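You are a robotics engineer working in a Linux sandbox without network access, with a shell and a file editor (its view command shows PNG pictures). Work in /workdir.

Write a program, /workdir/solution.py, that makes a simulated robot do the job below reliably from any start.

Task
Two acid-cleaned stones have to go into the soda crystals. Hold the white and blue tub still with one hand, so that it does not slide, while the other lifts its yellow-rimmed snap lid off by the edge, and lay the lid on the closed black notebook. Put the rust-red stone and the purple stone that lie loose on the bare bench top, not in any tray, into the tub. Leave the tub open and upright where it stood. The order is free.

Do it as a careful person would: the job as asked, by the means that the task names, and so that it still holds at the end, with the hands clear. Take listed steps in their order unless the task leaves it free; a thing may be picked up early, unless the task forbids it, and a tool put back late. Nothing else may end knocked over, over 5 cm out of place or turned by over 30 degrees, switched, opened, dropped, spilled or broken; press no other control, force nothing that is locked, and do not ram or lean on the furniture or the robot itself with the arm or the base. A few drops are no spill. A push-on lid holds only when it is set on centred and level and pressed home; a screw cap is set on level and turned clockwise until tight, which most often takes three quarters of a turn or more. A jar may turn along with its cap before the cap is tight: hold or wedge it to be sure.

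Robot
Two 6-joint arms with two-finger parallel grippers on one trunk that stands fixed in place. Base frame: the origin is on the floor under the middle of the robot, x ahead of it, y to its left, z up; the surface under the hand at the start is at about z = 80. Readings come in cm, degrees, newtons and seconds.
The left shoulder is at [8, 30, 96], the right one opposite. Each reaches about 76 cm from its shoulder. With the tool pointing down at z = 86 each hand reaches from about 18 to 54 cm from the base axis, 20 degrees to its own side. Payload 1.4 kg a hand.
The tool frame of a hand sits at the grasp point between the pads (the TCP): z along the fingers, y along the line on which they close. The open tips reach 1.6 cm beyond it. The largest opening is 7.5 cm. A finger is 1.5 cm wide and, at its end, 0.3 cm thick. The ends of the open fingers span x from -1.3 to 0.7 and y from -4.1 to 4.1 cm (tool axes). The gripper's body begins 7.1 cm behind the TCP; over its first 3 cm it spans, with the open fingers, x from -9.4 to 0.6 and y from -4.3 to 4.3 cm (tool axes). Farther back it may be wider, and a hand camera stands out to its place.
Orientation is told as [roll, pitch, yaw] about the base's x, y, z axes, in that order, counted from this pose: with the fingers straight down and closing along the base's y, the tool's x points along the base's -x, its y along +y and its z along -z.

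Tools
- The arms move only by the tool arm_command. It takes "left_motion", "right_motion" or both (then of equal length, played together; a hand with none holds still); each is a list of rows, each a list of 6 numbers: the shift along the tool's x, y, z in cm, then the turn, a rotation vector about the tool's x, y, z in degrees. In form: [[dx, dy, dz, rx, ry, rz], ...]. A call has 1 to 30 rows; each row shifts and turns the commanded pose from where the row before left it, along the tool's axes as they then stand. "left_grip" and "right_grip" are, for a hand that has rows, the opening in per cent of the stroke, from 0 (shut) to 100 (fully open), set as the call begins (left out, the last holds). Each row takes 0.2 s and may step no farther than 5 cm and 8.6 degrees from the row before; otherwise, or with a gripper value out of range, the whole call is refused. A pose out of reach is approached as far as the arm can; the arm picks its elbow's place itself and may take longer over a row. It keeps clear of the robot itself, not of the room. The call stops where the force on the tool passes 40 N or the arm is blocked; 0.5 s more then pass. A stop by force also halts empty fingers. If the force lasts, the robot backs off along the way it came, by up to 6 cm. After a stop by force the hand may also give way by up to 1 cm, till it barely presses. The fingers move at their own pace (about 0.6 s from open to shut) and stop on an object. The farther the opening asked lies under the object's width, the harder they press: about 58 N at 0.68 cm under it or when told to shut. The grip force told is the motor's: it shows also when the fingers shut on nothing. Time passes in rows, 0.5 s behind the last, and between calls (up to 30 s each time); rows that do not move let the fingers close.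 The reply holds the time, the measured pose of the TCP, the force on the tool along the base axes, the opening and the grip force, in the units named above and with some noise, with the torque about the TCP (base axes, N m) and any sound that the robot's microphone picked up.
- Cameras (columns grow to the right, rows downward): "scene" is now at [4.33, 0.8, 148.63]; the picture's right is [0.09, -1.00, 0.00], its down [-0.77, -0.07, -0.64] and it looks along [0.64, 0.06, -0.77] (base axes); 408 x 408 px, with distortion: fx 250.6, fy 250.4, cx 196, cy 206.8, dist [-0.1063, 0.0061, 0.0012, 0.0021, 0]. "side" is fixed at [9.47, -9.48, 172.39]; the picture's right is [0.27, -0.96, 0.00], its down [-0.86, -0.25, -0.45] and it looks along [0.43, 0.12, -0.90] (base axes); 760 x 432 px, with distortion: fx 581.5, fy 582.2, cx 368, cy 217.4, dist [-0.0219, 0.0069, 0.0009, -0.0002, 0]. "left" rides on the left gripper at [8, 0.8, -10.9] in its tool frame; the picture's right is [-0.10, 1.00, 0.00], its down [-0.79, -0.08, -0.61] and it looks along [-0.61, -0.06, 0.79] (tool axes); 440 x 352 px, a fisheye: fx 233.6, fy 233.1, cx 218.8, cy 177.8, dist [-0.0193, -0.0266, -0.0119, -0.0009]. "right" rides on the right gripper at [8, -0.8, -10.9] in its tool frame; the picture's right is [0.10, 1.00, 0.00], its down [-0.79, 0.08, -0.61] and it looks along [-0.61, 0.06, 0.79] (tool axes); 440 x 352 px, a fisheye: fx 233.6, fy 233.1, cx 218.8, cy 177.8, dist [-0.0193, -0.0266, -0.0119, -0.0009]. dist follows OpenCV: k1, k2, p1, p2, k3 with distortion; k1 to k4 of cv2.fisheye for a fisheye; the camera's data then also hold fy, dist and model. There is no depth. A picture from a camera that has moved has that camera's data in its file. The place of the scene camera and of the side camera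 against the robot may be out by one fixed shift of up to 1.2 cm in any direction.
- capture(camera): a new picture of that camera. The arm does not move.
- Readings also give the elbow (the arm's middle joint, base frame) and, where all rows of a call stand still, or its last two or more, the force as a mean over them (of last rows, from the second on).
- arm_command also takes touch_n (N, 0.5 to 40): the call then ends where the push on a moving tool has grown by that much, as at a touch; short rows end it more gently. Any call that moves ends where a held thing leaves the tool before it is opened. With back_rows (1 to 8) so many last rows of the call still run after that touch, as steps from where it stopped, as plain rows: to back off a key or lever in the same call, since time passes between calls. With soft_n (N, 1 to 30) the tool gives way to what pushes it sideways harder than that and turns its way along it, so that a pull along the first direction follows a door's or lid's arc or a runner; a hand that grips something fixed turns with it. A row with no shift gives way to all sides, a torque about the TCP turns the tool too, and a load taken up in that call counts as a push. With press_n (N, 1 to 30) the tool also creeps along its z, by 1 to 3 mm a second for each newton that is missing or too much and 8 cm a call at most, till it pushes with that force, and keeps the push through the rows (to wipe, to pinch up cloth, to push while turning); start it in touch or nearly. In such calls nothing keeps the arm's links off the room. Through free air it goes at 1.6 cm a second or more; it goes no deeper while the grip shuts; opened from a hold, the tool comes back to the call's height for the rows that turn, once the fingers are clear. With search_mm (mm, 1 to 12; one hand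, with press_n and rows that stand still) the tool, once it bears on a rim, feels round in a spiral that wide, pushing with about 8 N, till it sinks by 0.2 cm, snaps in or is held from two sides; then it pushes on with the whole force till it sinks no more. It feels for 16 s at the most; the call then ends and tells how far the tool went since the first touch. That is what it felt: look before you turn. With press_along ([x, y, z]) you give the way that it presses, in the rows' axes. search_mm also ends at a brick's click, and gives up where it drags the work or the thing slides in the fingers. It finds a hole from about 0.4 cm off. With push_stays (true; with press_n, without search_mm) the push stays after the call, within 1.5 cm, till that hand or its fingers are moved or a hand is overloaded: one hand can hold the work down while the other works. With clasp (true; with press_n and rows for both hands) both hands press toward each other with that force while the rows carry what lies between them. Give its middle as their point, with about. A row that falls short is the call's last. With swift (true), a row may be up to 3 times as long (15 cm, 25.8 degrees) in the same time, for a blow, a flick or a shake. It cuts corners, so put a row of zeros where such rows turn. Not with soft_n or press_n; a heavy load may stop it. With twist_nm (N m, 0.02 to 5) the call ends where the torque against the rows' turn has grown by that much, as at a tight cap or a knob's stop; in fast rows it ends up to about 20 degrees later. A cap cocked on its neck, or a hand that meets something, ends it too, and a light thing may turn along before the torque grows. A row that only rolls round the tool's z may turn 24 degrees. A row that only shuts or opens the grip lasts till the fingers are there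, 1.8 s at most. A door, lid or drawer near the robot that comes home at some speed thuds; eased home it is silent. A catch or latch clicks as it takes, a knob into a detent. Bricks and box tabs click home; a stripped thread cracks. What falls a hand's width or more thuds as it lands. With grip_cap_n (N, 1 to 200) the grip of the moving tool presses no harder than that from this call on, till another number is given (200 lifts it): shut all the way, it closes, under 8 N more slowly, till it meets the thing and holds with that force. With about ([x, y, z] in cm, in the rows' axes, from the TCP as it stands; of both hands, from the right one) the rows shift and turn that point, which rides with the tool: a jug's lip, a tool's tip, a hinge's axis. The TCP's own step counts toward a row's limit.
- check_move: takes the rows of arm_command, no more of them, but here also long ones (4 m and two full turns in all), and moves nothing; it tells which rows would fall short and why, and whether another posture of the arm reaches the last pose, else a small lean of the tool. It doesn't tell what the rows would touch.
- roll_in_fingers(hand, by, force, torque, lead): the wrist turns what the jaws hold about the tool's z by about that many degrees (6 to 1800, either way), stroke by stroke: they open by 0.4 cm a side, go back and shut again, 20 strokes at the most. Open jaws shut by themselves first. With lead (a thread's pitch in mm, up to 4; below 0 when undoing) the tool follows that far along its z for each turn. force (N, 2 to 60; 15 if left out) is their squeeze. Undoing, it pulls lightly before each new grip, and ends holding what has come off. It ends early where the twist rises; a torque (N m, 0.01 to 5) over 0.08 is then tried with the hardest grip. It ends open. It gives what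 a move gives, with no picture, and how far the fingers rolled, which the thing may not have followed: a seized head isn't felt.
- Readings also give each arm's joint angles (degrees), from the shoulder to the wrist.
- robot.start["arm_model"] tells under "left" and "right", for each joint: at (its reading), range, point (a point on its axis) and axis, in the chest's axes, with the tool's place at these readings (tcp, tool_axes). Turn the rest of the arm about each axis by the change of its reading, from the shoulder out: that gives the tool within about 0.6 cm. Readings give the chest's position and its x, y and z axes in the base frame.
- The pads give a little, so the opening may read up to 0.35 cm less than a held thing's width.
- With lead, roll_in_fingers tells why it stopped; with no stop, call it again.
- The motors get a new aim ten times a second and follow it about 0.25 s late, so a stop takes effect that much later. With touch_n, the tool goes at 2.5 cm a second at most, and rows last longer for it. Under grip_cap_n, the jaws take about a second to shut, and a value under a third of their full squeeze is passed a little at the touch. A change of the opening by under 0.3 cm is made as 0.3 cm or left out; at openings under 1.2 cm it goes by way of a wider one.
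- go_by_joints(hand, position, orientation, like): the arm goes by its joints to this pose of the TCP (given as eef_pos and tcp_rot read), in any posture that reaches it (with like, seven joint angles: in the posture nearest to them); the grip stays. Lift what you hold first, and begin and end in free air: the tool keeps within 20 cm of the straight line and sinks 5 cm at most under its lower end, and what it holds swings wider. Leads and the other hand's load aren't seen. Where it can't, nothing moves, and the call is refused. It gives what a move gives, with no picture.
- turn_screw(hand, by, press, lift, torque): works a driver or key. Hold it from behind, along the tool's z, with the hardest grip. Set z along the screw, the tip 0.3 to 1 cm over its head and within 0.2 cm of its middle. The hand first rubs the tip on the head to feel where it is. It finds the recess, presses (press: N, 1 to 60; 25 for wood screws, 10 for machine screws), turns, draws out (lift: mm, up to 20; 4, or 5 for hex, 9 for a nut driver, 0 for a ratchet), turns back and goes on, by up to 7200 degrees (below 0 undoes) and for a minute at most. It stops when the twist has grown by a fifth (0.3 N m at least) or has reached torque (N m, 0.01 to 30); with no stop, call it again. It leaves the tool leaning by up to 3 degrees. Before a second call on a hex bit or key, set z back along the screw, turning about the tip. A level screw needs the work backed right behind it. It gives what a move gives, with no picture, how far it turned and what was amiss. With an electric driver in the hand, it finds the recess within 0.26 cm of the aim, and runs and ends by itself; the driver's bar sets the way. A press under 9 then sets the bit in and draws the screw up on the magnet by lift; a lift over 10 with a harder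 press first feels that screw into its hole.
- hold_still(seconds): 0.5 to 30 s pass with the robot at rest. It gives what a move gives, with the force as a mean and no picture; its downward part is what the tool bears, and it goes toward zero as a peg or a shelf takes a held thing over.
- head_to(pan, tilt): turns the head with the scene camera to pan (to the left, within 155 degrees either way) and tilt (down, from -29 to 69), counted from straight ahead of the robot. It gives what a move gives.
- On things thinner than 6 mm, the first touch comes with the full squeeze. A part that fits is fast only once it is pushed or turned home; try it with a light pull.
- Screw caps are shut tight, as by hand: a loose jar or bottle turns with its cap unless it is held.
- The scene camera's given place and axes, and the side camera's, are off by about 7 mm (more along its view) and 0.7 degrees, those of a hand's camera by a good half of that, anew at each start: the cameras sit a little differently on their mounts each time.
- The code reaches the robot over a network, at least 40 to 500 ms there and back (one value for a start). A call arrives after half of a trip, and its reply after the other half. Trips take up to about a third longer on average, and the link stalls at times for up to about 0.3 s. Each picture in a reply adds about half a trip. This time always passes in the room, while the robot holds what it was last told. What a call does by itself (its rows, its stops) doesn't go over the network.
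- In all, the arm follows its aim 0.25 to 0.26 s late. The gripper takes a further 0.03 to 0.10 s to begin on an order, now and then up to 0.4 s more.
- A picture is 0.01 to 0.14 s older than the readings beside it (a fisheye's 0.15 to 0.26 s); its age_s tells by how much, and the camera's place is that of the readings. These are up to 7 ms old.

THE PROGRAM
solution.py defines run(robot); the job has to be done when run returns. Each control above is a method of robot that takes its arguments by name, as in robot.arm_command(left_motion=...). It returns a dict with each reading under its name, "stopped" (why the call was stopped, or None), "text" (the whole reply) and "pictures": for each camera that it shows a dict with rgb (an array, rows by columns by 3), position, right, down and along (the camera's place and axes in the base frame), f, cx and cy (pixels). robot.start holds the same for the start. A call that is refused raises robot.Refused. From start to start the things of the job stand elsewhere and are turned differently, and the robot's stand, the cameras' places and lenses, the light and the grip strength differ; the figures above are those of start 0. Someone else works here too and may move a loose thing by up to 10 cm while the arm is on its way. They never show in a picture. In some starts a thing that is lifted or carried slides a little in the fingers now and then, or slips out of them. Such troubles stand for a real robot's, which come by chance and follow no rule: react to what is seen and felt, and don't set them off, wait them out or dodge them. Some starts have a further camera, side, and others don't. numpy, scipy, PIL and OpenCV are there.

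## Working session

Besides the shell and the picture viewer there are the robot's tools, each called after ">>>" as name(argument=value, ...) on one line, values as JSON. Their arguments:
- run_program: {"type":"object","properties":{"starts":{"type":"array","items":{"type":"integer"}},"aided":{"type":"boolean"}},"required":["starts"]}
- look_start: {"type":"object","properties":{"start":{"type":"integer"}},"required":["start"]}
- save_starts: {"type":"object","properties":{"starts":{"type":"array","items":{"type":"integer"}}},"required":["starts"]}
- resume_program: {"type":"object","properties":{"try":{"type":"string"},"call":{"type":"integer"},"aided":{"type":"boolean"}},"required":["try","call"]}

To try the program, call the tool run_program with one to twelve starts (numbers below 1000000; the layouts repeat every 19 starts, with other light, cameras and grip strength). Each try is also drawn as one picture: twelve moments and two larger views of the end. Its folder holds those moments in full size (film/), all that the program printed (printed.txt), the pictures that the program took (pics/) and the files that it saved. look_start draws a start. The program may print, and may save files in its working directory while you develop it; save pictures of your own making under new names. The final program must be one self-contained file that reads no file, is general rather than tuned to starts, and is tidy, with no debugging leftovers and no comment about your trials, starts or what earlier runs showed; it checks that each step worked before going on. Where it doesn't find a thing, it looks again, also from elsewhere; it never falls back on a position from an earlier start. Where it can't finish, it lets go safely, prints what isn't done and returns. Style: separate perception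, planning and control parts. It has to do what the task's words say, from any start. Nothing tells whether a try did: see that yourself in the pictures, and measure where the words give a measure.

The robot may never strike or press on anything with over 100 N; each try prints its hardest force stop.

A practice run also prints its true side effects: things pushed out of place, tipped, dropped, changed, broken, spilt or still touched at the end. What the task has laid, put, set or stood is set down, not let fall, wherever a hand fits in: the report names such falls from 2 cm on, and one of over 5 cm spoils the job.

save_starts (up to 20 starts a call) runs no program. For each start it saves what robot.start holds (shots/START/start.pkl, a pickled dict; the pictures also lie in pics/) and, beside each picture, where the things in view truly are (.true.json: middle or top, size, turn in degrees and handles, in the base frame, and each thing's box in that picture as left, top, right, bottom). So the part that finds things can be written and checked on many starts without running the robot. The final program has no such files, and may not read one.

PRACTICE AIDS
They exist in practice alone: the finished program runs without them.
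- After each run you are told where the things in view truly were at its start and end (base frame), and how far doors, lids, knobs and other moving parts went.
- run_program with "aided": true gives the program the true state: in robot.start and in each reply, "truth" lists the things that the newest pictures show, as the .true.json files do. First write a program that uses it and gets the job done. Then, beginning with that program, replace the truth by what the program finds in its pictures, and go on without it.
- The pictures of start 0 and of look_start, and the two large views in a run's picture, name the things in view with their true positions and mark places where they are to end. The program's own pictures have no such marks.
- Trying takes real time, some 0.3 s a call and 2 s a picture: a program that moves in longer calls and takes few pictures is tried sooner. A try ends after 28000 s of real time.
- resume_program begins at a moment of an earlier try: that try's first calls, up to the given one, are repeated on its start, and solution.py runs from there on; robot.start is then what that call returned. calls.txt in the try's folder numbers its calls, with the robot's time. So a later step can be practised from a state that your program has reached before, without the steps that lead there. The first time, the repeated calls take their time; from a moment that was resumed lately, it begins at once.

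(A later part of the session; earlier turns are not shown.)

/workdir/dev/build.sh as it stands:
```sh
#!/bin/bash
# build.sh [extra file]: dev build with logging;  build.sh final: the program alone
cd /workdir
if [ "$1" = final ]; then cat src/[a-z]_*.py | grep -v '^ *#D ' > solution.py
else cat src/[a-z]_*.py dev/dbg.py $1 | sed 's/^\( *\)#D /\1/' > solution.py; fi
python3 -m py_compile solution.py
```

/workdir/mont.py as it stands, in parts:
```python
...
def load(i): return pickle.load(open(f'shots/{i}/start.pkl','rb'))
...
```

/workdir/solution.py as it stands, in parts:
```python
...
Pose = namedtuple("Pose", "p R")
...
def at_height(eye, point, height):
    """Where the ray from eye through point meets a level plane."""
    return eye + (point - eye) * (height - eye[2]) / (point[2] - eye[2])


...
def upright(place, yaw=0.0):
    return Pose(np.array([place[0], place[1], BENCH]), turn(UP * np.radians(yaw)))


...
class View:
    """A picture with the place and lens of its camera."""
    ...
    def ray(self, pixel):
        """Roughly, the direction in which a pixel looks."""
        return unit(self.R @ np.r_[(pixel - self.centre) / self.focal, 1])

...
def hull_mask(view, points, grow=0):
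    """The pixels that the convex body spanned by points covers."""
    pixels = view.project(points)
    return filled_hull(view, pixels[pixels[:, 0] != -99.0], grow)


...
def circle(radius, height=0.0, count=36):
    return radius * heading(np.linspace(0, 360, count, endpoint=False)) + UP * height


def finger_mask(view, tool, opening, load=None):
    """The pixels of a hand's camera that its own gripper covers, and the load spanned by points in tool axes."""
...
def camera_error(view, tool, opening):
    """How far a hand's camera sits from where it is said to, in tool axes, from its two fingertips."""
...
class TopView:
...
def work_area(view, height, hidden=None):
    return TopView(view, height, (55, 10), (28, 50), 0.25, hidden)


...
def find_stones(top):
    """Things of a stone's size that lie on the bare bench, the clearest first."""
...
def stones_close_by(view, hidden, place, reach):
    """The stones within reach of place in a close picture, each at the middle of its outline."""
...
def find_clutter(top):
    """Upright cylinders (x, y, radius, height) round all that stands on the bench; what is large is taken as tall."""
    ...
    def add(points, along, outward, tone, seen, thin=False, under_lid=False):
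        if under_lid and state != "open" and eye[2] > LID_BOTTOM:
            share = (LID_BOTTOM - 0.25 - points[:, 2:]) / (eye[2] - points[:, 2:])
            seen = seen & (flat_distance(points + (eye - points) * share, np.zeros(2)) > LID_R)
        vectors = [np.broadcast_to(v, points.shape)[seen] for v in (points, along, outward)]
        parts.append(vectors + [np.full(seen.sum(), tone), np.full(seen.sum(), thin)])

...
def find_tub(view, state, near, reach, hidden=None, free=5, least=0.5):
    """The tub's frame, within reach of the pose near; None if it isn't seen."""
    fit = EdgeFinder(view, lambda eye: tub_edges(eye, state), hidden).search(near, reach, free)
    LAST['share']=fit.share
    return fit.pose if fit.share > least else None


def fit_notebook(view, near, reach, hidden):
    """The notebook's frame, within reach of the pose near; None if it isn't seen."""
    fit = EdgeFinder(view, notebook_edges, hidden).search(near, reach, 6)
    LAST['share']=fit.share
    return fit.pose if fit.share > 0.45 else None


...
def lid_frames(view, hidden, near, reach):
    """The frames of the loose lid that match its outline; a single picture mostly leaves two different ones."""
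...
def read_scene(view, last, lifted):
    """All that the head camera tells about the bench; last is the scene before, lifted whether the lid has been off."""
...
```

```bash
cd /workdir && ls src runs | tail -25 && grep -n "feel" src/*.py | cut -c1-150 && ls runs/057_start220 | head -5; for s in 220 213; do echo "== $s"; sed -n '/laid badly/,$p' runs/057_start$s/dbg.txt | grep -E "laid|push|TROUBLE|SHORT|STOP" | sed -E 's/ +/ /g' | cut -c1-150 | head -14; done
```

```text
055_start220
055_start221
055_start222
055_start223
056_start213
056_start216
056_start217
056_start220
056_start222
057_start213
057_start217
057_start220
057_start222

src:
a_geometry.py
b_view.py
c_bench.py
d_tub.py
e_lid.py
f_kin.py
g_plan.py
h_control.py
i_rescue.py
j_job.py
src/g_plan.py:189:    The shut fingertips first feel for the cover beyond the lid; in pushing they step up onto it."""
src/i_rescue.py:68:        _, feel, *path = self.close_in(lid, path, 4.0)
src/i_rescue.py:69:        arm.line(moved(feel, 4.5 * UP), opening=0.0)
src/i_rescue.py:70:        rise = arm.touch_down(7.0) + 0.25 - (feel.p + feel.R @ FINGERTIP)[2]
calls.txt
cap000.pkl
cap001.pkl
cap002.pkl
cap003.pkl
== 220
[19] laid badly [-12 1 0] | L[38.9 39.7 81.0]/16
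[23] push [48.51 38.64 83.05] az15/dip68 [43.43 38.9 83.05] 
[26] pushed | L[39.4 39.7 81.1]/15 N[52.3 40.0 80.6]/0
[29] push [50.08 38.54 83.05] az-25/dip68 [43.91 38.87 83.05] 
[32] pushed | L[41.4 39.5 81.5]/13 N[53.1 40.0 80.6]/0
[35] push [51.41 38.59 83.05] az54/dip68 [44.37 38.88 83.05] 
[38] pushed | L[48.9 36.3 81.8]/0 N[53.3 40.0 80.6]/0
== 213
[18] laid badly [-8 7 0] | L[39.9 40.9 81.6]/7
[18] SHORT left row 4: joint 4 at its end (1 is at the shoulder); short by 1.9 cm and 0.0 degrees) 
[22] push [44.19 32.79 83.05] az18/dip68 [41.03 37.83 83.05] 
[25] pushed | L[36.7 34.4 81.8]/0 N[47.3 34.5 80.6]/0
[28] push [44.6 33.03 83.05] az-12/dip68 [37.08 33.95 83.05] 
[31] pushed | L[44.0 33.9 81.8]/0 N[48.5 34.4 80.6]/0
```

```bash
cd /workdir && dev/build.sh final && wc -l solution.py && (python3 -m pyflakes solution.py 2>&1 | head) ; python3 - <<'E'
import ast,re,collections
src=open('/workdir/solution.py').read()
t=ast.parse(src)
names=set()
for n in ast.walk(t):
    if isinstance(n,(ast.FunctionDef,ast.ClassDef)): names.add(n.name)
    if isinstance(n,(ast.Import,ast.ImportFrom)):
        for a in n.names: names.add(a.asname or a.name)
for n in t.body:
    if isinstance(n,ast.Assign):
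        for x in ast.walk(n.targets[0]):
            if isinstance(x,ast.Name): names.add(x.id)
c=collections.Counter(re.findall(r'\w+',src))
print('unused:',[n for n in names if c[n]<2])
print('max line',max(map(len,src.splitlines())), sum(len(l)>130 for l in src.splitlines()), sum(len(l)>120 for l in src.splitlines()))
print([l.strip() for l in src.splitlines() if '#' in l and '====' not in l])
E
cat src/a_geometry.py src/b_view.py src/c_bench.py | grep -v '^ *#D '
```

```text
1773 solution.py
python3.13: No module named pyflakes
unused: []
max line 133 2 33
['# The things of the job, and geometry', 'HELD_STONE = np.array([-0.1, 0.0, 0.7])  # its middle, in tool axes', "FINGERTIP = np.array([0.7, 0.0, 1.6])  # between the corners on the camera's side, in tool axes", 'HAND_CAMERA = np.array([8.0, 0.0, -10.9])  # in tool axes', "THUMB_SLANT = 30  # between the prying fingers and the tub's radius", 'LID_AHEAD = 7.0  # from the TCP to the middle of the held lid', '# Perception', "place = place + 0.35 * unit((place - top.eye) * [1, 1, 0])  # the patch takes in the shadow at the stone's foot", '# Planning', 'STIFFNESS = np.array([80.0, 80.0, 80.0, 10.0, 10.0, 10.0])  # N m per radian', '# Poses at the tub are given in its own frame: the origin under its middle, z along its axis.', '# Phi is the azimuth of a place on its wall.', '# A lid that has slipped is got back along a path of poses. Each path begins with one high up and one to look from.', '# Control', 'FAST, CAREFUL, SLOW = 3.3, 1.5, 0.5  # cm a row', '# ---- the lid', '# ---- the stones', "# The stone may have been moved, or this arm's readings may place everything a little aside.", 'arm.grip(width + 0.3)  # spread fingers can wedge in the rim and take the tub along']
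"""Open the soda tub with two hands, lay its lid on the notebook and put the two loose stones in.

Lengths are in cm, angles in degrees and forces in N unless a name says otherwise.
"""
from collections import namedtuple
from functools import cache
from itertools import product

import cv2
import numpy as np
from scipy import ndimage
from scipy.optimize import least_squares
from scipy.spatial.transform import Rotation

# ======================================================================================
# The things of the job, and geometry
# ======================================================================================

BENCH = 80.0
TUB_HEIGHT, TUB_FOOT_R, TUB_RIM_R = 10.7, 5.0, 5.53
STRIPE_HEIGHT = 9.5
LID_R, LID_BOTTOM, LID_TOP, LID_THICK = 5.84, 10.23, 11.08, 0.85
NOTEBOOK_HALF, NOTEBOOK_TOP = (10.5, 7.75), 1.3
STONE_HEIGHT, STONE_R = 2.8, 2.05
STONES = ("rust-red stone", "purple stone")
FULL_OPENING, RELEASE_GAP, HIGHEST_RELEASE = 7.5, 1.0, 8.2
HELD_STONE = np.array([-0.1, 0.0, 0.7])  # its middle, in tool axes
FINGERTIP = np.array([0.7, 0.0, 1.6])  # between the corners on the camera's side, in tool axes
HAND_CAMERA = np.array([8.0, 0.0, -10.9])  # in tool axes
CLAMP_FORCES = (21, 25, 29, 32)
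THUMB_SLANT = 30  # between the prying fingers and the tub's radius
LID_AHEAD = 7.0  # from the TCP to the middle of the held lid
UP = np.array([0.0, 0.0, 1.0])

Pose = namedtuple("Pose", "p R")


class Trouble(Exception):
    """A step did not work out."""


class Stuck(Exception):
    """Trying again would be of no use."""


def unit(v):
    return np.asarray(v, float) / np.linalg.norm(v)


def turn(vector):
    """Rotation matrix of a rotation vector in radians."""
    return cv2.Rodrigues(np.asarray(vector, float))[0]


def turn_vector(matrix):
    return Rotation.from_matrix(matrix).as_rotvec()


def at_height(eye, point, height):
    """Where the ray from eye through point meets a level plane."""
    return eye + (point - eye) * (height - eye[2]) / (point[2] - eye[2])


def heading(azimuth):
    a = np.radians(azimuth)
    return np.stack([np.cos(a), np.sin(a), 0 * a], -1)


def azimuth_of(v):
    return np.degrees(np.arctan2(v[1], v[0]))


def flat_distance(a, b):
    return np.linalg.norm((np.asarray(a)[..., :2] - np.asarray(b)[..., :2]), axis=-1)


def aim(azimuth, dip, roll=0.0):
    """Tool axes with the fingers pointing along azimuth, dip below level; roll 0 has the camera below."""
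    ahead, c, s = heading(azimuth), np.cos(np.radians(dip)), np.sin(np.radians(dip))
    z, x = ahead * c - UP * s, -ahead * s - UP * c
    return np.c_[x, np.cross(z, x), z] @ turn([0, 0, np.radians(roll)])


def upright(place, yaw=0.0):
    return Pose(np.array([place[0], place[1], BENCH]), turn(UP * np.radians(yaw)))


def levelled(pose):
    """The frame with the same origin and z axis, but not turned about it."""
    return Pose(pose.p, turn(np.cross(UP, pose.R[:, 2])))


def moved(pose, shift):
    return Pose(pose.p + shift, pose.R)


def within(frame, pose):
    """A pose given in the base frame, as seen from frame."""
    return Pose((pose.p - frame.p) @ frame.R, frame.R.T @ pose.R)


def placed(frame, pose):
    """A pose given in frame, as seen from the base."""
    return Pose(frame.p + frame.R @ pose.p, frame.R @ pose.R)


def lean_between(frame, other):
    return np.degrees(np.linalg.norm(frame.R[:, 2] - other.R[:, 2]))


def wall_radius(height):
    return TUB_FOOT_R + (TUB_RIM_R - TUB_FOOT_R) * height / TUB_HEIGHT


# ======================================================================================
# Perception
# ======================================================================================

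class View:
    """A picture with the place and lens of its camera."""

    def __init__(self, picture, shift=0.0):
        self.rgb = np.asarray(picture["rgb"]).astype(np.float32)
        self.p = np.array(picture["position"], float) + shift
        self.R = Rotation.from_matrix(np.c_[picture["right"], picture["down"], picture["along"]]).as_matrix()
        self.focal = np.array([picture["f"], picture.get("fy", picture["f"])])
        self.centre = np.array([picture["cx"], picture["cy"]])
        self.dist = np.r_[picture.get("dist", []), np.zeros(5)]
        self.fisheye = picture.get("model") == "fisheye"

    def project(self, points):
        """Pixels of base-frame points; what lies outside the lens's field lands outside the picture."""
        local, k = (np.asarray(points, float) - self.p) @ self.R, self.dist
        x, y, z = local[..., 0], local[..., 1], local[..., 2]
        radius = np.hypot(x, y) + 1e-9
        angle = np.arctan2(radius, z)
        if self.fisheye:
            a2 = angle ** 2
            gain = angle * (1 + a2 * (k[0] + a2 * (k[1] + a2 * (k[2] + a2 * k[3])))) / radius
            u, v = x * gain, y * gain
        else:
            x, y = x / np.maximum(z, 1e-3), y / np.maximum(z, 1e-3)
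            r2 = np.minimum(x * x + y * y, 4.0)
            gain = 1 + r2 * (k[0] + r2 * (k[1] + r2 * k[4]))
            u = x * gain + 2 * k[2] * x * y + k[3] * (r2 + 2 * x * x)
            v = y * gain + k[2] * (r2 + 2 * y * y) + 2 * k[3] * x * y
        pixels = np.stack([u, v], -1) * self.focal + self.centre
        return np.where((angle < 1.0)[..., None], pixels, -99.0)

    def ray(self, pixel):
        """Roughly, the direction in which a pixel looks."""
        return unit(self.R @ np.r_[(pixel - self.centre) / self.focal, 1])

    def sees(self, pixels, border=3):
        size = np.array(self.rgb.shape[1::-1])
        return ((pixels > border) & (pixels < size - 1 - border)).all(-1)


def sample(image, pixels):
    """Values of image at an array of (column, row) pairs; zero outside."""
    pixels = np.asarray(pixels, np.float32)
    flat = pixels.reshape(-1, 2)
    flat = np.vstack([flat, np.zeros((-len(flat) % 512, 2), np.float32)]).reshape(-1, 512, 2)
    values = cv2.remap(image, flat[..., 0], flat[..., 1], cv2.INTER_LINEAR, borderMode=cv2.BORDER_CONSTANT)
    return values.reshape((-1,) + image.shape[2:])[:pixels.size // 2].reshape(pixels.shape[:-1] + image.shape[2:])


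def hull_mask(view, points, grow=0):
    """The pixels that the convex body spanned by points covers."""
    pixels = view.project(points)
    return filled_hull(view, pixels[pixels[:, 0] != -99.0], grow)


def filled_hull(view, pixels, grow):
    mask = np.zeros(view.rgb.shape[:2], np.uint8)
    if len(pixels) >= 3:
        hull = cv2.convexHull(np.round(pixels).astype(np.int32))
        cv2.fillConvexPoly(mask, hull, 1)
        cv2.polylines(mask, [hull], True, 1, 2 * grow + 1)
    return mask > 0


def circle(radius, height=0.0, count=36):
    return radius * heading(np.linspace(0, 360, count, endpoint=False)) + UP * height


def finger_mask(view, tool, opening, load=None):
    """The pixels of a hand's camera that its own gripper covers, and the load spanned by points in tool axes."""
    parts = [[(x, y, z) for x in (-9.4, 0.8) for y in (-5.5, 0, 5.5) for z in (-6.3, -8)]]
    for side in (-1, 1):
        outline = [(0.7, 0.35, 1.6), (-0.9, 0.35, 1.6), (0.7, 2.5, -5.0), (-6.3, 0.5, -4.0), (-9.0, 0.5, -6.3), (0.7, 2.5, -6.5)]
        parts.append([(x, side * (opening / 2 + y), z) for x, thick, z in outline for y in (0, thick)])
    if load is not None:
        parts.append(load)
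    return np.any([hull_mask(view, tool.p + np.array(part) @ tool.R.T, 3) for part in parts], axis=0)


def tub_mask(view, foot, grow=0.0):
    return hull_mask(view, foot + np.vstack([circle(TUB_FOOT_R + grow), circle(LID_R + grow, LID_TOP)]), 1)


def camera_error(view, tool, opening):
    """How far a hand's camera sits from where it is said to, in tool axes, from its two fingertips."""
    tips = tool.p + np.array([(0.5, side * (opening / 2 + 0.15), 1.6) for side in (-1, 1)]) @ tool.R.T
    zoom, reach, found = 4, 30, []
    offsets = np.arange(-reach, reach, 1 / zoom)
    window = np.stack(np.meshgrid(offsets, offsets), -1)
    for expected in view.project(tips):
        grey = cv2.GaussianBlur(sample(view.rgb, expected + window).mean(-1), (0, 0), 0.5 * zoom)
        dark, light = np.percentile(grey, 2), np.median(grey[:reach])
        labels, _ = ndimage.label(grey < (dark + light) / 2)
        bottom = labels[-1][labels[-1] > 0]
        if light - dark < 40 or not len(bottom):
            return None
        rows, columns = np.nonzero(labels == np.bincount(bottom).argmax())
        if rows.min() == 0:
            return None
        found.append(expected + [offsets[columns[rows < rows.min() + 2 * zoom]].mean(), offsets[rows.min()]])
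    fit = least_squares(lambda error: (view.project(tips - tool.R @ error) - found).ravel(), np.zeros(3), diff_step=1e-3)
    return fit.x if np.linalg.norm(fit.x) < 3.0 and abs(fit.fun).max() < 1.5 else None


class TopView:
    """A picture laid onto a level plane; the grid's rows run along y and so along the wood's grain.

    Stretch takes the grid's own lengths, in which all its shapes are measured, to those on the plane."""

    def __init__(self, view, height, middle, reach, cell, hidden=None, stretch=np.eye(2)):
        grid = np.stack(np.meshgrid(*(np.arange(-r, r, cell) for r in reach), indexing="ij"), -1)
        self.cell, self.eye, self.shrink = cell, view.p, np.linalg.inv(stretch)
        self.points = np.dstack([grid @ stretch.T + middle[:2], np.full(grid.shape[:2], height)])
        pixels = view.project(self.points)
        self.valid = view.sees(pixels)
        if hidden is not None:
            self.valid &= sample(hidden.astype(np.float32), pixels) < 0.1
        self.rgb = sample(cv2.GaussianBlur(view.rgb, (0, 0), 0.6), pixels)
        logs = np.log(cv2.GaussianBlur(self.rgb, (0, 0), 1.3) + 4)
        self.light, self.green, self.blue = logs.mean(-1), logs[..., 1] - logs[..., 0], logs[..., 2] - logs[..., 1]
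        reddish = self.valid & (self.green < -0.25)
        yellowness = self.green - self.blue
        self.wood_light, wood_yellowness = np.median([self.light[reddish], yellowness[reddish]], 1) if reddish.any() else (4, 0)
        pale = self.light > self.wood_light + 0.85
        self.foreign = self.valid & (pale | (self.green > -0.12) | (yellowness > wood_yellowness + 0.24))
        self.wood = self.valid & ~self.foreign

    def distance(self, place):
        return np.linalg.norm((self.points - place)[..., :2] @ self.shrink.T, axis=-1)

    def mean_within(self, values, outer, inner=-1.0):
        """At each cell, the mean of values over a disc or a ring round it."""
        steps = np.arange(-int(outer / self.cell), int(outer / self.cell) + 1) * self.cell
        distance = np.hypot(*np.meshgrid(steps, steps))
        kernel = ((distance <= outer) & (distance > inner)).astype(np.float32)
        return cv2.filter2D(values.astype(np.float32), -1, kernel / kernel.sum(), borderType=cv2.BORDER_CONSTANT)

    def peak(self, score):
        index = np.unravel_index(score.argmax(), score.shape)
        return self.points[index], score[index]

    def bare_round(self):
        """At each cell, the share of wood in what is seen round a stone that lay there."""
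        return self.mean_within(self.wood, 5.5, 3.0) / np.maximum(self.mean_within(self.valid, 5.5, 3.0), 0.3)

    def change_along_grain(self, usable):
        """How sharply the colour changes along the rows, against what is usual; grain and sheen hardly do."""
        blur = 0.25 / self.cell
        slope = ndimage.gaussian_filter(np.log(self.rgb + 4), (blur, blur, 0), order=(0, 1, 0))
        size = np.linalg.norm(slope, axis=-1)
        scatter = np.cov(slope[usable & (size <= np.percentile(size[usable], 85))].T) + 1e-9 * np.eye(3)
        change = np.sqrt(ndimage.gaussian_filter(np.einsum("ijk,kl,ijl->ij", slope, np.linalg.inv(scatter), slope), 1.2 * blur))
        return change / (np.median(change[usable]) + 1e-9)


def work_area(view, height, hidden=None):
    return TopView(view, height, (55, 10), (28, 50), 0.25, hidden)


def find_level_lid(view, height):
    """The middle of the lid, lying level and either way up with its top at height; None if it isn't seen so."""
    top = work_area(view, BENCH + height)
    yellow = (top.blue < -0.45) & (top.green > -0.35) & (top.light > top.wood_light + 0.3)
    pale = (top.light > top.wood_light + 0.6) & (abs(top.blue) < 0.25)
    middle, score = top.peak(top.mean_within(yellow, 5.8, 5.1) * top.mean_within(pale | yellow, 3.5))
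    return middle if score > 0.35 else None


def find_notebook(view, hidden):
    """The frame of the black notebook, roughly, which may be partly hidden; None if it isn't seen."""
    top = work_area(view, BENCH + NOTEBOOK_TOP, hidden)
    black = np.where(top.valid, (top.green > -0.2) & (abs(top.blue) < 0.17) & (top.light < top.wood_light + 0.75), 0.45)
    best, reach = (None, 0.44), int(16 / top.cell)
    offsets = np.stack(np.meshgrid(*[np.arange(-reach, reach + 1) * top.cell] * 2, indexing="ij"), -1)
    for yaw in range(0, 180, 6):
        beyond = (abs(offsets @ heading(np.array([yaw, yaw + 90]))[:, :2].T) - NOTEBOOK_HALF).max(-1)
        cover, margin = beyond < 0, (beyond > 0) & (beyond < 2)
        kernel = (cover / cover.sum() - margin / margin.sum()).astype(np.float32)
        place, score = top.peak(cv2.filter2D(black.astype(np.float32), -1, kernel, borderType=cv2.BORDER_CONSTANT))
        best = max(best, (upright(place, yaw), score), key=lambda item: item[1])
    return best[0]


Sighting = namedtuple("Sighting", "kind place score")
DIM = "dim thing"


def stone_kind(top, place):
    """Which of the two stones lies at place; DIM if the thing is too dark to tell, None if it is neither.

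    Hues are taken against the wood's round it, which neither shade nor sheen changes."""
    distance = top.distance(place)
    core, ring = top.valid & (distance < 1.8), top.wood & (distance > 3) & (distance < 6)
    if not ring.any():
        return None
    rgb = cv2.GaussianBlur(top.rgb, (0, 0), 0.3 / top.cell)
    wood, grey = np.median(rgb[ring], 0), rgb.mean(-1) + 4
    red = unit(wood - wood.mean())
    yellow, saturation = rgb @ unit(np.cross([1, 1, 1], red)) / grey, rgb @ red / grey
    low, middle, high = np.percentile(yellow[core], (15, 50, 85))
    saturation = np.median(saturation[core]) / np.median(saturation[ring])
    brightness = np.percentile(grey[core], 95) / wood.mean()
    if not 1.15 < brightness < 2.7:
        return DIM if brightness < 2 else None
    if low < (-0.055 if saturation > 0.12 else -0.1) and high > -0.17 and saturation < 0.62:
        return "purple stone"
    if middle > 0.012 and high > max(0.025, np.percentile(yellow[ring], 90)) and 0.55 < saturation < 1.6:
        return "rust-red stone"
    return None


def stony_cells(top):
    """How surely each cell lies between two sharp ends a stone's width apart, clear of larger or paler things."""
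    labels, _ = ndimage.label(top.mean_within(top.foreign, 0.5) > 0.85)
    large = np.bincount(labels.ravel())[labels] * top.cell ** 2 > 22
    other = (labels > 0) & (large | (top.light > top.wood_light + 1.0))
    usable = (top.mean_within(~top.valid, 1.0) < 0.01) & (top.mean_within(other, 1.6) < 0.01)
    if usable.sum() < 200:
        return np.zeros(usable.shape)
    ends = np.clip(top.change_along_grain(usable) - 2.1, 0, 1) * usable
    between = ndimage.grey_closing(ends, (1, int(3.4 / top.cell) | 1)) * usable
    return ndimage.grey_erosion(between, (1, int(0.8 / top.cell) | 1))


def find_stones(top):
    """Things of a stone's size that lie on the bare bench, the clearest first."""
    stony = stony_cells(top)
    score = top.mean_within(stony, 1.5) - 1.5 * top.mean_within(stony, 4.4, 3.4)
    score *= np.clip((top.bare_round() - 0.45) / 0.25, 0, 1)
    patches, _ = ndimage.label(ndimage.binary_opening(stony > 0.5, iterations=int(0.5 / top.cell)))
    sightings = []
    for _ in range(8):
        place, value = top.peak(score)
        if value < 0.55:
            break
        score[top.distance(place) < 3.8] = 0
        votes = np.bincount(patches[top.distance(place) < 1.5], minlength=2)
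        patch = stony * (patches == 1 + votes[1:].argmax())
        if patch[top.distance(place) < 3.2].sum() * top.cell ** 2 < 6:
            continue
        for _ in range(3):
            weight = patch * (top.distance(place) < 3.3)
            place = np.tensordot(weight, top.points, 2) / weight.sum()
        place = place + 0.35 * unit((place - top.eye) * [1, 1, 0])  # the patch takes in the shadow at the stone's foot
        sightings.append(Sighting(stone_kind(top, place), place, value))
    return sightings


def roughness(rgb):
    """How much the colour varies in the direction in which it varies least; grain, edges and shadows hardly count."""
    logs = np.log(rgb + np.median(rgb) + 1)
    slopes = np.stack([ndimage.gaussian_filter(logs, (1.1, 1.1, 0), order=order) for order in ((1, 0, 0), (0, 1, 0))], -2)
    slopes -= ndimage.gaussian_filter(slopes, (2.5, 2.5, 0, 0))
    size = np.linalg.norm(slopes, axis=-1)
    scatter = np.cov(slopes[size <= np.percentile(size, 60)].T)
    slopes = slopes @ np.linalg.cholesky(np.linalg.inv(scatter + (0.1 * np.trace(scatter) + 1e-12) * np.eye(3)))
    spread = ndimage.gaussian_filter(slopes @ slopes.swapaxes(-1, -2), (2, 2, 0, 0))
    return np.sqrt(np.linalg.eigvalsh(spread)[..., 0] + 1e-9)


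def stone_middle(view, hidden, place):
    """The middle of the rough patch that a stone near place shows from close by; None if there is no such patch."""
    along = unit(place - view.p)
    across = unit(np.cross(along, UP))
    grid = np.stack(np.meshgrid(*[np.linspace(-5.5, 5.5, 111)] * 2, indexing="ij"), -1)
    points, near = place + grid @ [np.cross(across, along), across], np.linalg.norm(grid, axis=-1) < 2.6
    pixels = view.project(points)
    rgb = sample(cv2.GaussianBlur(view.rgb, (0, 0), 0.5), pixels)
    valid = view.sees(pixels) & (sample(hidden.astype(np.float32), pixels) < 0.1)
    wood = valid & (rgb[..., 1] < 0.78 * rgb[..., 0])
    if wood.sum() < 500:
        return None
    pale = ndimage.binary_opening(rgb.min(-1) > 2.3 * np.median(rgb[wood].mean(-1)), iterations=2)
    known = ~ndimage.binary_dilation(pale | ~valid, iterations=3)
    blurred = ndimage.gaussian_filter(np.dstack([rgb * known[..., None], known]), (4, 4, 0))
    rough = roughness(np.where(known[..., None], rgb, blurred[..., :3] / (blurred[..., 3:] + 1e-6)))
    rough = (rough / np.median(rough[wood]) - 1) * known
    level = ndimage.median_filter(rough[::3, ::3], 7)[near[::3, ::3]].max()
    if level < 0.5:
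        return None
    votes = np.where(known, np.clip(rough / level, 0, 1) - 0.5, -0.15).astype(np.float32)
    offsets, scores = grid[28:-28, 28:-28], []
    for tall, wide, skew in product((1.5, 1.8, 2.1), (1.7, 2.0, 2.3), (-0.7, 0, 0.7)):
        ellipse = (offsets @ np.linalg.inv([[tall ** 2, skew], [skew, wide ** 2]]) * offsets).sum(-1) < 1
        scores.append(cv2.filter2D(votes, -1, ellipse.astype(np.float32))[near])
    return at_height(view.p, points[near][np.max(scores, 0).argmax()], place[2])


def area_round(view, hidden, place, reach):
    """The bench round place, on a grid in which a stone at place looks round."""
    middle = np.r_[place[:2], BENCH + STONE_HEIGHT / 2]
    lean = (middle - view.p)[:2] / (view.p - middle)[2] * STONE_HEIGHT / 2 / STONE_R
    stretch = np.linalg.cholesky(np.eye(2) + np.outer(lean, lean))
    return TopView(view, middle[2], middle, (reach + 7, reach + 10), 0.15, hidden, stretch)


def stones_round(view, hidden, place, reach):
    return [stone for stone in find_stones(area_round(view, hidden, place, reach)) if flat_distance(stone.place, place) < reach]


def stones_close_by(view, hidden, place, reach):
    """The stones within reach of place in a close picture, each at the middle of its outline."""
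    top = area_round(view, hidden, place, reach)
    bare, stones = top.bare_round(), []
    for guess in [stone.place for stone in find_stones(top)] + [place]:
        middle = stone_middle(view, hidden, guess)
        if middle is not None and flat_distance(middle, place) < reach and bare.flat[top.distance(middle).argmin()] > 0.56:
            stones.append(Sighting(stone_kind(top, middle), middle, 1.0))
    return stones


def bench_front(top):
    """The x of the bench's near edge."""
    return top.points[np.argmax(top.wood.sum(1) > 0.5 * top.valid.sum(1)), 0, 0]


def find_clutter(top):
    """Upright cylinders (x, y, radius, height) round all that stands on the bench; what is large is taken as tall."""
    foreign = top.foreign & (top.points[..., 0] > bench_front(top) + 1.5)
    solid = ndimage.binary_opening(top.mean_within(foreign, 0.8) > 0.5, iterations=2)
    labels, _ = ndimage.label(solid)
    height = np.where(np.bincount(labels.ravel())[labels] * top.cell ** 2 > 120, 8.5, 3.0)
    cylinders = np.dstack([top.points[..., :2], np.full(solid.shape, 0.5), height])
    return cylinders[::4, ::4][solid[::4, ::4]]
```

```bash
cd /workdir && cat src/d_tub.py src/f_kin.py | grep -v '^ *#D '; sed -n '1,/^def best_path/p' src/g_plan.py | grep -v '^ *#D '
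```

```text
Edges = namedtuple("Edges", "points along outward tone thin")
Fit = namedtuple("Fit", "pose share")
YELLOW, RED, BRIGHT, DARK, GREY = range(5)


def tub_edges(eye, state):
    """The edges of the "shut", "ajar" or "open" tub that are seen from eye, all in the tub's frame."""
    radial = circle(1.0, count=72)
    distance, parts = np.hypot(*eye[:2]), []

    def add(points, along, outward, tone, seen, thin=False, under_lid=False):
        if under_lid and state != "open" and eye[2] > LID_BOTTOM:
            share = (LID_BOTTOM - 0.25 - points[:, 2:]) / (eye[2] - points[:, 2:])
            seen = seen & (flat_distance(points + (eye - points) * share, np.zeros(2)) > LID_R)
        vectors = [np.broadcast_to(v, points.shape)[seen] for v in (points, along, outward)]
        parts.append(vectors + [np.full(seen.sum(), tone), np.full(seen.sum(), thin)])

    def ring(radius, height, outward, tone, facing=(-9, 9), **options):
        cosine = (radial @ eye - radius) / distance
        add(radial * radius + UP * height, np.cross(UP, radial), outward, tone,
            (cosine > facing[0]) & (cosine < facing[1]), **options)

    if state == "shut":
        ring(LID_R, LID_BOTTOM, -UP, YELLOW, (0.15, 9))
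        if eye[2] > LID_TOP:
            ring(LID_R - 0.04, LID_TOP, radial, YELLOW, (-9, 0))
        else:
            ring(LID_R - 0.04, LID_TOP, UP, YELLOW, (0.15, 9))
        if eye[2] - LID_TOP > 0.3 * distance:
            ring(4.88, 10.92, -radial, YELLOW)
            ring(4.26, 10.92, radial, RED)
    if state == "open":
        ring(TUB_RIM_R, TUB_HEIGHT, radial, BRIGHT, (-9, 0))
        ring(TUB_RIM_R - 0.08, TUB_HEIGHT, radial, DARK, (0.15, 9), thin=True)
    ring(wall_radius(STRIPE_HEIGHT), STRIPE_HEIGHT, UP, RED, (0.2, 9), thin=True, under_lid=True)
    ring(TUB_FOOT_R, 0.0, -UP, BRIGHT, (0.2, 9), under_lid=True)
    if wall_radius(eye[2]) < 0.9 * distance:
        heights = np.linspace(1, 8.5, 12)[:, None]
        for side in (-1, 1):
            out = heading(azimuth_of(eye) + side * np.degrees(np.arccos(wall_radius(eye[2]) / distance)))
            add(out * wall_radius(heights) + UP * heights, UP + 0.05 * out, out, BRIGHT, np.ones(12, bool), under_lid=True)
    return Edges(*(np.concatenate(column) for column in zip(*parts)))


def notebook_edges(eye):
    """The notebook's outline as seen from eye, in its own frame."""
    points, along, outward = [], [], []
    for index, out in enumerate(heading(np.arange(0, 360, 90))):
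        half, length = NOTEBOOK_HALF[index % 2], NOTEBOOK_HALF[1 - index % 2]
        for step in np.arange(1 - length, length - 0.9, 0.6):
            points.append(out * half + np.cross(UP, out) * step + UP * NOTEBOOK_TOP * (eye @ out < half))
            along.append(np.cross(UP, out))
            outward.append(out)
    return Edges(np.array(points), np.array(along), np.array(outward), np.full(len(points), GREY), np.zeros(len(points), bool))


class EdgeFinder:
    """Finds the pose of an upright thing by fitting its edges to one picture."""

    def __init__(self, view, model, hidden=None):
        self.view, self.model = view, model
        red, green, blue = np.moveaxis(view.rgb, -1, 0)
        self.tones = [green - blue, red.copy(), blue.copy(), -green, blue - red]
        self.hidden = np.zeros(red.shape, np.float32) if hidden is None else hidden.astype(np.float32)

    def edges(self, pose):
        """The edges in view, and for each point its pixel and the directions along and across the edge there."""
        edges = self.model((self.view.p - pose.p) @ pose.R)
        at, ahead, outside = (self.view.project(pose.p + (edges.points + 0.05 * step) @ pose.R.T)
                              for step in (0, edges.along, edges.outward))
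        along = (ahead - at) / (np.linalg.norm(ahead - at, axis=1, keepdims=True) + 1e-9)
        across = along[:, ::-1] * [-1, 1]
        return edges, at, along, across * np.sign(((outside - at) * across).sum(1, keepdims=True))

    def shown(self, pixels, border=3):
        return self.view.sees(pixels, border) & (sample(self.hidden, pixels) < 0.1)

    def guesses(self, near, reach, heights):
        """Near itself, and the shifts of it within reach whose outline matches best."""
        edges, _, _, across = self.edges(near)
        width = 0.4 * self.view.focal[0] / np.linalg.norm(near.p - self.view.p)
        steps = np.arange(-reach, reach + 0.1, 0.6)
        places = near.p + np.stack(np.meshgrid(steps, steps, heights), -1).reshape(-1, 3)
        score = np.zeros(len(places))
        for tone in (YELLOW, BRIGHT, GREY):
            chosen = np.flatnonzero(edges.tone == tone)[::2]
            if len(chosen):
                image = cv2.GaussianBlur(self.tones[tone], (0, 0), 0.7 * width)
                pixels = self.view.project(places[:, None] + edges.points[chosen] @ near.R.T)
                inner, outer = (sample(image, pixels + side * width * across[chosen]) for side in (-1, 1))
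                score += (np.clip(inner - outer, -20, 40) * self.shown(pixels, width + 2)).sum(1)
        yield near
        for _ in range(4):
            place = places[score.argmax()]
            score[np.linalg.norm(places - place, axis=1) < 2.5] = -np.inf
            yield Pose(place, near.R)

    def match(self, pose, width):
        """Model points, the edge pixels found within width of them, their normals, and how many were sought."""
        edges, at, along, across = self.edges(pose)
        steps = np.arange(-width - 2, width + 2.1, 0.5)
        lines = at[:, None] + steps[:, None] * across[:, None]
        profile = np.zeros(lines.shape[:2])
        for tone in set(edges.tone):
            mine = edges.tone == tone
            profile[mine] = np.mean([sample(self.tones[tone], lines[mine] + side * along[mine, None]) for side in (-1, 0, 1)], 0)
        before, middle, after = profile[:, :-8], profile[:, 4:-4], profile[:, 8:]
        groove = np.where(np.minimum(before, after) > middle, (before + after) / 2, np.minimum(before, after)) - middle
        strength = np.where(edges.thin[:, None], groove, profile[:, 2:-6] - profile[:, 6:-2])
        best = np.clip(strength.argmax(1), 1, strength.shape[1] - 2)
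        a, b, c = (strength[np.arange(len(best)), best + k] for k in (-1, 0, 1))
        offset = steps[best + 4] + 0.5 * np.clip(0.5 * (a - c) / np.minimum(a - 2 * b + c, -1e-6), -1, 1)
        found = at + offset[:, None] * across
        good = self.shown(at) & self.shown(found) & (b > 7) & (b >= a) & (b >= c)
        return edges.points[good], found[good], across[good], max(self.shown(at).sum(), 0.6 * len(at))

    def fit(self, guess, free):
        """The pose next to guess, and the share of edges that agree; the first free ones of 3 shifts and 3 turns vary."""
        def changed(change):
            change = np.r_[change, np.zeros(6 - free)]
            return Pose(guess.p + change[:3], turn(change[3:]) @ guess.R)

        def misses(change):
            pose = changed(change)
            return np.r_[((self.view.project(pose.p + points @ pose.R.T) - found) * across).sum(1), 5 * pose.R[:2, 2]]

        change = np.zeros(free)
        for width in (8, 5, 3, 2, 2):
            points, found, across, sought = self.match(changed(change), width)
            if len(points) < 15:
                return Fit(guess, 0.0)
            change = least_squares(misses, change, loss="cauchy", f_scale=max(0.5, width / 4), max_nfev=25).x
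        pose = changed(change)
        return Fit(pose, (abs(misses(change)[:-2]) < 1).sum() / sought * (pose.R[2, 2] > np.cos(np.radians(10))))

    def search(self, near, reach, free=5):
        """The best fit within reach of near. A middling one is tried again from poses round it."""
        guesses = self.guesses(near, reach, [-2.0, 0.0, 2.0] if free > 2 else [0.0])
        best = max((self.fit(guess, free) for guess in guesses), key=lambda fit: fit.share)
        for change in np.vstack([np.eye(3), -np.eye(3)]) if free > 3 else []:
            if best.share < 0.9:
                R = turn(0.06 * change * [1, 1, 0]) @ best.pose.R
                guess = Pose(best.pose.p + 9 * (best.pose.R - R)[:, 2] + change * UP, R)
                best = max(best, self.fit(guess, free), key=lambda fit: fit.share)
        return best


def find_tub(view, state, near, reach, hidden=None, free=5, least=0.5):
    """The tub's frame, within reach of the pose near; None if it isn't seen."""
    fit = EdgeFinder(view, lambda eye: tub_edges(eye, state), hidden).search(near, reach, free)
    return fit.pose if fit.share > least else None


def fit_notebook(view, near, reach, hidden):
    """The notebook's frame, within reach of the pose near; None if it isn't seen."""
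    fit = EdgeFinder(view, notebook_edges, hidden).search(near, reach, 6)
    return fit.pose if fit.share > 0.45 else None

# ======================================================================================
# Planning
# ======================================================================================

class Kinematics:
    """One arm's chain of six joints."""

    STIFFNESS = np.array([80.0, 80.0, 80.0, 10.0, 10.0, 10.0])  # N m per radian

    def __init__(self, model, chest):
        self.used = [i for i, axis in enumerate(model["axis"]) if np.linalg.norm(axis) > 0.5]
        self.zero = np.array(model["at"])[self.used]
        self.limits = np.array(model["range"])[self.used]
        self.points = np.array(model["point"])[self.used] + chest
        self.axes = np.array([unit(model["axis"][i]) for i in self.used])
        self.tool = Pose(np.array(model["tcp"]) + chest,
                         Rotation.from_matrix(np.array(model["tool_axes"]).T).as_matrix())

    def chain(self, q):
        """The tool's pose, and a point and the axis of each joint."""
        R, shift, points, axes = np.eye(3), np.zeros(3), [], []
        for point, axis, angle in zip(self.points, self.axes, np.radians(q - self.zero)):
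            points.append(R @ point + shift)
            axes.append(R @ axis)
            R = R @ turn(axis * angle)
            shift = points[-1] - R @ point
        return Pose(R @ self.tool.p + shift, R @ self.tool.R), np.array(points), np.array(axes)

    def forward(self, q):
        return self.chain(q)[0]

    def refine(self, goal, q, margin):
        """Joint angles next to q that come closest to goal, and the remaining error."""
        error = np.inf
        for _ in range(40):
            pose, points, axes = self.chain(q)
            miss = np.r_[goal.p - pose.p, 20 * turn_vector(goal.R @ pose.R.T)]
            last, error = error, np.linalg.norm(miss)
            if error < 0.02 or abs(last - error) < 0.002:
                break
            jacobian = np.vstack([np.cross(axes, pose.p - points).T, 20 * axes.T])
            step = np.degrees(np.linalg.solve(jacobian.T @ jacobian + np.eye(6), jacobian.T @ miss))
            q = np.clip(q + step * min(1, 20 / abs(step).max()), self.limits[:, 0] + margin, self.limits[:, 1] - margin)
        return q, error

    def solve(self, goal, near=None, margin=3.0):
        """Joint angles that reach goal, or None."""
        guesses = [] if near is None else [near]
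        for guess in guesses + [np.array([0.0, 30, 100, 0, 90, 0])]:
            q, error = self.refine(goal, guess, margin)
            if error < 0.1:
                return q
        return None

    def loaded(self, q, force, ahead):
        """The joint aim with which the soft arm, held at q, presses with force along a line through the TCP plus ahead."""
        pose, points, axes = self.chain(q)
        return q + np.degrees(np.cross(axes, (pose.p + ahead - points) / 100) @ force / self.STIFFNESS)

    def play(self, pose):
        """How far friction lets each joint lag behind its aim; the shoulder's grows with the reach."""
        return np.array([0.15, flat_distance(pose.p, self.points[0]) / 80, 0.35, 0.4, 0.25, 0.2])

    def leading(self, pose, q, lag):
        """The aim that leads the tool at pose, with joint angles q, by lag."""
        return placed(pose, within(self.forward(q), self.forward(q + lag)))

    def reaches(self, poses):
        q = None
        for pose in poses:
            q = self.solve(pose, q)
            if q is None:
                return False
        return True

    def can_press(self, pose, force, ahead):
        """Whether the aim for that press lies within the joints' ranges and leaves the elbow bent."""
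        q = self.solve(pose)
        aimed = None if q is None else self.loaded(q, force, ahead)
        return q is not None and (aimed > self.limits[:, 0]).all() and (aimed < self.limits[:, 1]).all() and aimed[2] > 42

    def bearing(self, place):
        return azimuth_of(place - self.points[0])


def pose_gap(start, end):
    """The length of a move, with two degrees counted as one cm."""
    return max(np.linalg.norm(end.p - start.p), np.degrees(np.linalg.norm(turn_vector(start.R.T @ end.R))) / 2)


def straight_path(start, end, pace):
    twist, count = turn_vector(start.R.T @ end.R), int(pose_gap(start, end) / pace) + 1
    return [Pose(start.p + share * (end.p - start.p), start.R @ turn(share * twist)) for share in np.arange(1, count + 1) / count]


def joint_path(kinematics, start, end, count):
    return [kinematics.forward(q) for q in np.linspace(start, end, count + 1)]


def paced_joint_path(kinematics, start, end, pace):
    fine = joint_path(kinematics, start, end, 12)
    return joint_path(kinematics, start, end, int(12 * max(map(pose_gap, fine, fine[1:])) / pace) + 1)[1:]


def rows_along(poses):
    """Rows for arm_command that lead from the first pose through the others."""
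    steps = [within(start, end) for start, end in zip(poses, poses[1:])]
    return [[float(a) for a in np.r_[step.p, np.degrees(turn_vector(step.R))]] for step in steps]


def ready_pose(side, roll=0.0):
    """Raised, out of the head camera's way, with the fingers standing against the far wall."""
    sign = 1 if side == "left" else -1
    return Pose(np.array([47.0, 36.0 * sign, 114.0]), aim(8 * sign, 15, roll))



def hand_points(opening):
    """Points on the gripper and its camera, in tool axes."""
    points = []
    for side in (-1, 1):
        for z in (1.6, 0.8, 0.0, -1.0, -2.0, -3.0, -3.6, -4.2, -4.8, -5.5):
            for x, thick in zip(np.linspace(0.7, z - 2.4, 4), np.linspace(np.interp(z, (-5.3, -1.2, 1.6), (2.2, 0.6, 0.3)), 0.4, 4)):
                points.append((x, side * (opening / 2 + thick), z))
    points += [(x, y, z) for x in (-9.4, -6, -3, 0.6) for y in (-4.5, 0, 4.5) for z in (-6.5, -10, -14)]
    points += [(x, y, z) for x in (3.5, 6.5, 9.6) for y in (-2, 2) for z in (-9.3, -12.5)]
    return np.array(points)


def clearance(pose, opening, cylinders):
    """The least distance between the hand and upright cylinders (x, y, radius, height)."""
    cylinders = cylinders[flat_distance(cylinders, pose.p) < 25]
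    points = (pose.p + hand_points(opening) @ pose.R.T)[:, None]
    beside = flat_distance(points, cylinders) - cylinders[:, 2]
    above = points[..., 2] - BENCH - cylinders[:, 3]
    inside = np.minimum(np.maximum(beside, above), 0)
    return (np.hypot(np.maximum(beside, 0), np.maximum(above, 0)) + inside).min(initial=99.0)


def cylinder(place, radius, height):
    return np.array([[place[0], place[1], radius, height]])


def stone_cylinder(stone):
    return cylinder(stone.place, STONE_R + 0.2, STONE_HEIGHT)


def notebook_cylinders(notebook):
    """The notebook with the lid on it."""
    grid = product(*(np.linspace(1.5 - half, half - 1.5, 8) for half in NOTEBOOK_HALF), [0])
    return np.vstack([cylinder(notebook.p + notebook.R @ point, 2.0, NOTEBOOK_TOP + 1) for point in grid])


def shifted(cylinders, by):
    return cylinders + np.r_[by[:2], 0, 0]


# Poses at the tub are given in its own frame: the origin under its middle, z along its axis.
# Phi is the azimuth of a place on its wall.

def brace_pose(azimuth, dip, gap=0.0):
    """The open fingers as a V round the wall, just clear of the lid's skirt."""
    height = LID_BOTTOM - 0.1 - 0.6 * np.tan(np.radians(45 + dip))
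    distance = np.sqrt(wall_radius(height) ** 2 - (FULL_OPENING / 2) ** 2) + 0.34 + gap
    R = aim(azimuth, dip)
    return Pose(UP * height - heading(azimuth) * distance - R @ [-0.9, 0, 1.6], R)


def brace_lookout(brace):
    return Pose(UP * 17 - heading(brace.azimuth) * 15, aim(brace.azimuth, brace.dip + 16))


def thumb_tip(pose, opening):
    """The corner of the lower fingertip that bears on the wall."""
    return pose.p + pose.R @ [0.7, -np.sign(pose.R[2, 1]) * (opening / 2 + 0.3), 1.6]


def thumb_pose(phi, dip, gap=0.0, height=8.8):
    """The shut fingers, one above the other, with a corner at the wall under the skirt.

    They are rolled so that the upper one, as they open, rises just clear of the wall into the skirt."""
    rolled = [aim(phi - 180 + THUMB_SLANT, dip, roll) for roll in np.arange(-120, -60, 0.5)]
    R = min(rolled, key=lambda R: abs(np.sign(R[2, 1]) * R[:, 1] @ heading(phi) - np.sin(np.radians(7.0))))
    return Pose(heading(phi) * (wall_radius(height) + gap) + UP * height - thumb_tip(Pose(np.zeros(3), R), 0.0), R)


def thumb_seated(thumb, pose, opening):
    """Whether the fingertip, at pose in the tub's frame, bears on the wall at the place meant."""
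    tip = thumb_tip(pose, opening)
    return abs(azimuth_of(tip) - thumb.phi) < 9 and 7.9 < tip[2] < 9.6


def thumb_lookout(thumb):
    azimuth = thumb.phi - 180 + THUMB_SLANT
    return Pose(UP * 17 - heading(azimuth - 10) * 14, aim(azimuth, 24, -90))


def pinch_pose(phi, dip, radius, height):
    """The fingers, one above the other, with the middle between their tips at radius and height."""
    R = aim(phi - 175, dip, -90)
    return Pose(heading(phi) * radius + UP * height - 1.6 * R[:, 2], R)


Brace = namedtuple("Brace", "azimuth dip")
Thumb = namedtuple("Thumb", "phi dip")
Pinch = namedtuple("Pinch", "phi dip")
OpeningPlan = namedtuple("OpeningPlan", "brace thumb pinch")


def plan_opening(left, right, left_foot, right_foot, obstacles, tried=()):
    """From where the right hand braces the tub, and where the left one pries and then pinches the lid.

    The two hands are to push as nearly in line as they can, and unlike the plans tried.
    Each arm has its own reading of the tub's foot; the obstacles are given from the foot."""
    def fits(arm, foot, opening, poses):
        return (min(clearance(moved(pose, BENCH * UP), opening, obstacles) for pose in poses[:2]) > 0.5
                and arm.reaches([moved(pose, foot) for pose in poses]))

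    @cache
    def pries(thumb):
        pose = thumb_pose(*thumb)
        return (fits(left, left_foot, 2.0, [pose, thumb_pose(*thumb, 3.0), thumb_lookout(thumb)])
                and left.can_press(moved(pose, left_foot), -CLAMP_FORCES[-1] * heading(thumb.phi), np.zeros(3)))

    @cache
    def pinches(pinch):
        return fits(left, left_foot, 2.6, [pinch_pose(*pinch, *place) for place in ((5.5, 11), (9, 11), (9, 16))])

    @cache
    def braces(brace):
        pose, push = brace_pose(*brace), heading(brace.azimuth)
        return (fits(right, right_foot, FULL_OPENING, [pose, brace_pose(*brace, 4.0), brace_lookout(brace)])
                and right.can_press(moved(pose, right_foot), CLAMP_FORCES[-1] * push, 5.7 * push))

    def cost(pair):
        brace, thumb = pair
        again = sum(abs(plan.thumb.phi - thumb.phi) < 6 for plan in tried)
        return thumb.phi - brace.azimuth + abs(thumb.phi - 92) / 8 + (thumb.dip - 8) / 4 + (24 - brace.dip) / 4 + 4 * again

    thumbs = [Thumb(*values) for values in product(range(68, 101, 4), (8, 12, 16, 20))]
    pairs = [(Brace(thumb.phi - slack, dip), thumb) for thumb in thumbs for slack in range(0, 29, 4) for dip in (24, 20, 16)]
    for brace, thumb in sorted(pairs, key=cost):
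        if braces(brace) and pries(thumb):
            options = (Pinch(thumb.phi + more, dip) for dip in (8, 12, 16, 20) for more in (16, 8, 24, 0, 32, 40))
            pinch = next(filter(pinches, options), None)
            if pinch:
                return OpeningPlan(brace, thumb, pinch)
    raise Trouble("the tub stands where the two hands can't take it between them")


def lay_pose(azimuth, height):
    """In the notebook's levelled frame: the TCP at height over the cover, the lid sloping down from it over the middle."""
    return Pose(UP * (NOTEBOOK_TOP + height) - LID_AHEAD * np.cos(np.radians(30)) * heading(azimuth), aim(azimuth, 30, -90))


def plan_lay(left, notebook, clutter):
    """The azimuth from which the left hand lays the lid down with most room."""
    def merit(azimuth):
        return min(clearance(moved(lay_pose(azimuth, 2), notebook.p), 2.4, clutter), 3) - abs(azimuth + 45) / 60

    for azimuth in sorted(range(-75, 16, 15), key=merit, reverse=True):
        if left.reaches([moved(lay_pose(azimuth, height), notebook.p) for height in (2, 8, 18)]):
            return azimuth
    raise Trouble("the notebook lies out of the left hand's reach")


# A lid that has slipped is got back along a path of poses. Each path begins with one high up and one to look from.

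def best_path(arm, options, opening, obstacles, tried):
```

```bash
cd /workdir && cat > dev/fuzz.py <<'E'
import sys,pickle,glob,traceback,warnings,collections
sys.path.insert(0,'/workdir')
from solution import *
warnings.simplefilter('ignore')
caps=[pickle.load(open(f,'rb')) for f in sorted(glob.glob('/workdir/runs/055_start212/cap*.pkl'))]
head=[c for c in caps if c['cam']=='scene']; hand=[c for c in caps if c['cam']!='scene']
scene=read_scene(View(head[0]['pic']),None,False)
rng=np.random.default_rng(0)
def variants(pic):
    a=np.asarray(pic['rgb'])
    half=a.copy(); half[:,a.shape[1]//2:]=20
    for n,rgb in dict(same=a,black=0*a,white=0*a+255,noise=rng.integers(0,255,a.shape),red=0*a+np.array([90,40,30],np.uint8),yellow=0*a+np.array([220,190,40],np.uint8),flip=a[::-1],half=half,dark=a//5).items():
        yield n,View({**pic,'rgb':np.ascontiguousarray(rgb).astype(np.uint8)})
bad=collections.Counter()
def go(name,n,f):
    try: f()
    except Trouble: pass
    except Exception as e:
        tb=[x for x in traceback.extract_tb(e.__traceback__) if 'solution' in x.filename]
        bad[(name,n,type(e).__name__,tb[-1].name,tb[-1].lineno)]+=1
for c in (head[0],head[2],head[-1]):
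    for n,v in variants(c['pic']):
        for last,l in ((None,False),(scene,False),(scene,True)): go('scene',n,lambda:read_scene(v,last,l))
        go('stones',n,lambda:(find_stones(work_area(v,81.4)),find_clutter(work_area(v,81.4))))
for c in hand[::4]+hand[-14:-8]:
    r=c['r']; s=c['cam']
    P=Pose(np.array(r[s+'_eef_pos']),Rotation.from_euler('xyz',r[s+'_tcp_rot'],degrees=True).as_matrix()@np.diag([-1.,1,-1]))
    for n,v in variants(c['pic']):
        h=finger_mask(v,P,7.5)
        place=at_height(v.p,v.p+v.ray(v.centre+[0,-90]),81.4)
        for hid in (h,h|hull_mask(v,place+circle(2.6),1),h|True):
            for pl in (place,scene.stones[0].place):
                go('close',n,lambda:stones_close_by(v,hid,pl,5.5))
        go('tub',n,lambda:find_tub(v,'open',upright(scene.foot),2.4,h))
        go('nb',n,lambda:fit_notebook(v,scene.notebook,3,h))
        go('lid',n,lambda:lid_frames(v,h,scene.foot,16))
        go('cam',n,lambda:camera_error(v,P,7.5))
for k,v in bad.items(): print(k,v)
print('done')
E
time python3 dev/fuzz.py 2>&1 | tail -30
```

```text
done
real	1m37.859s
user	1m38.102s
sys	0m1.152s
```

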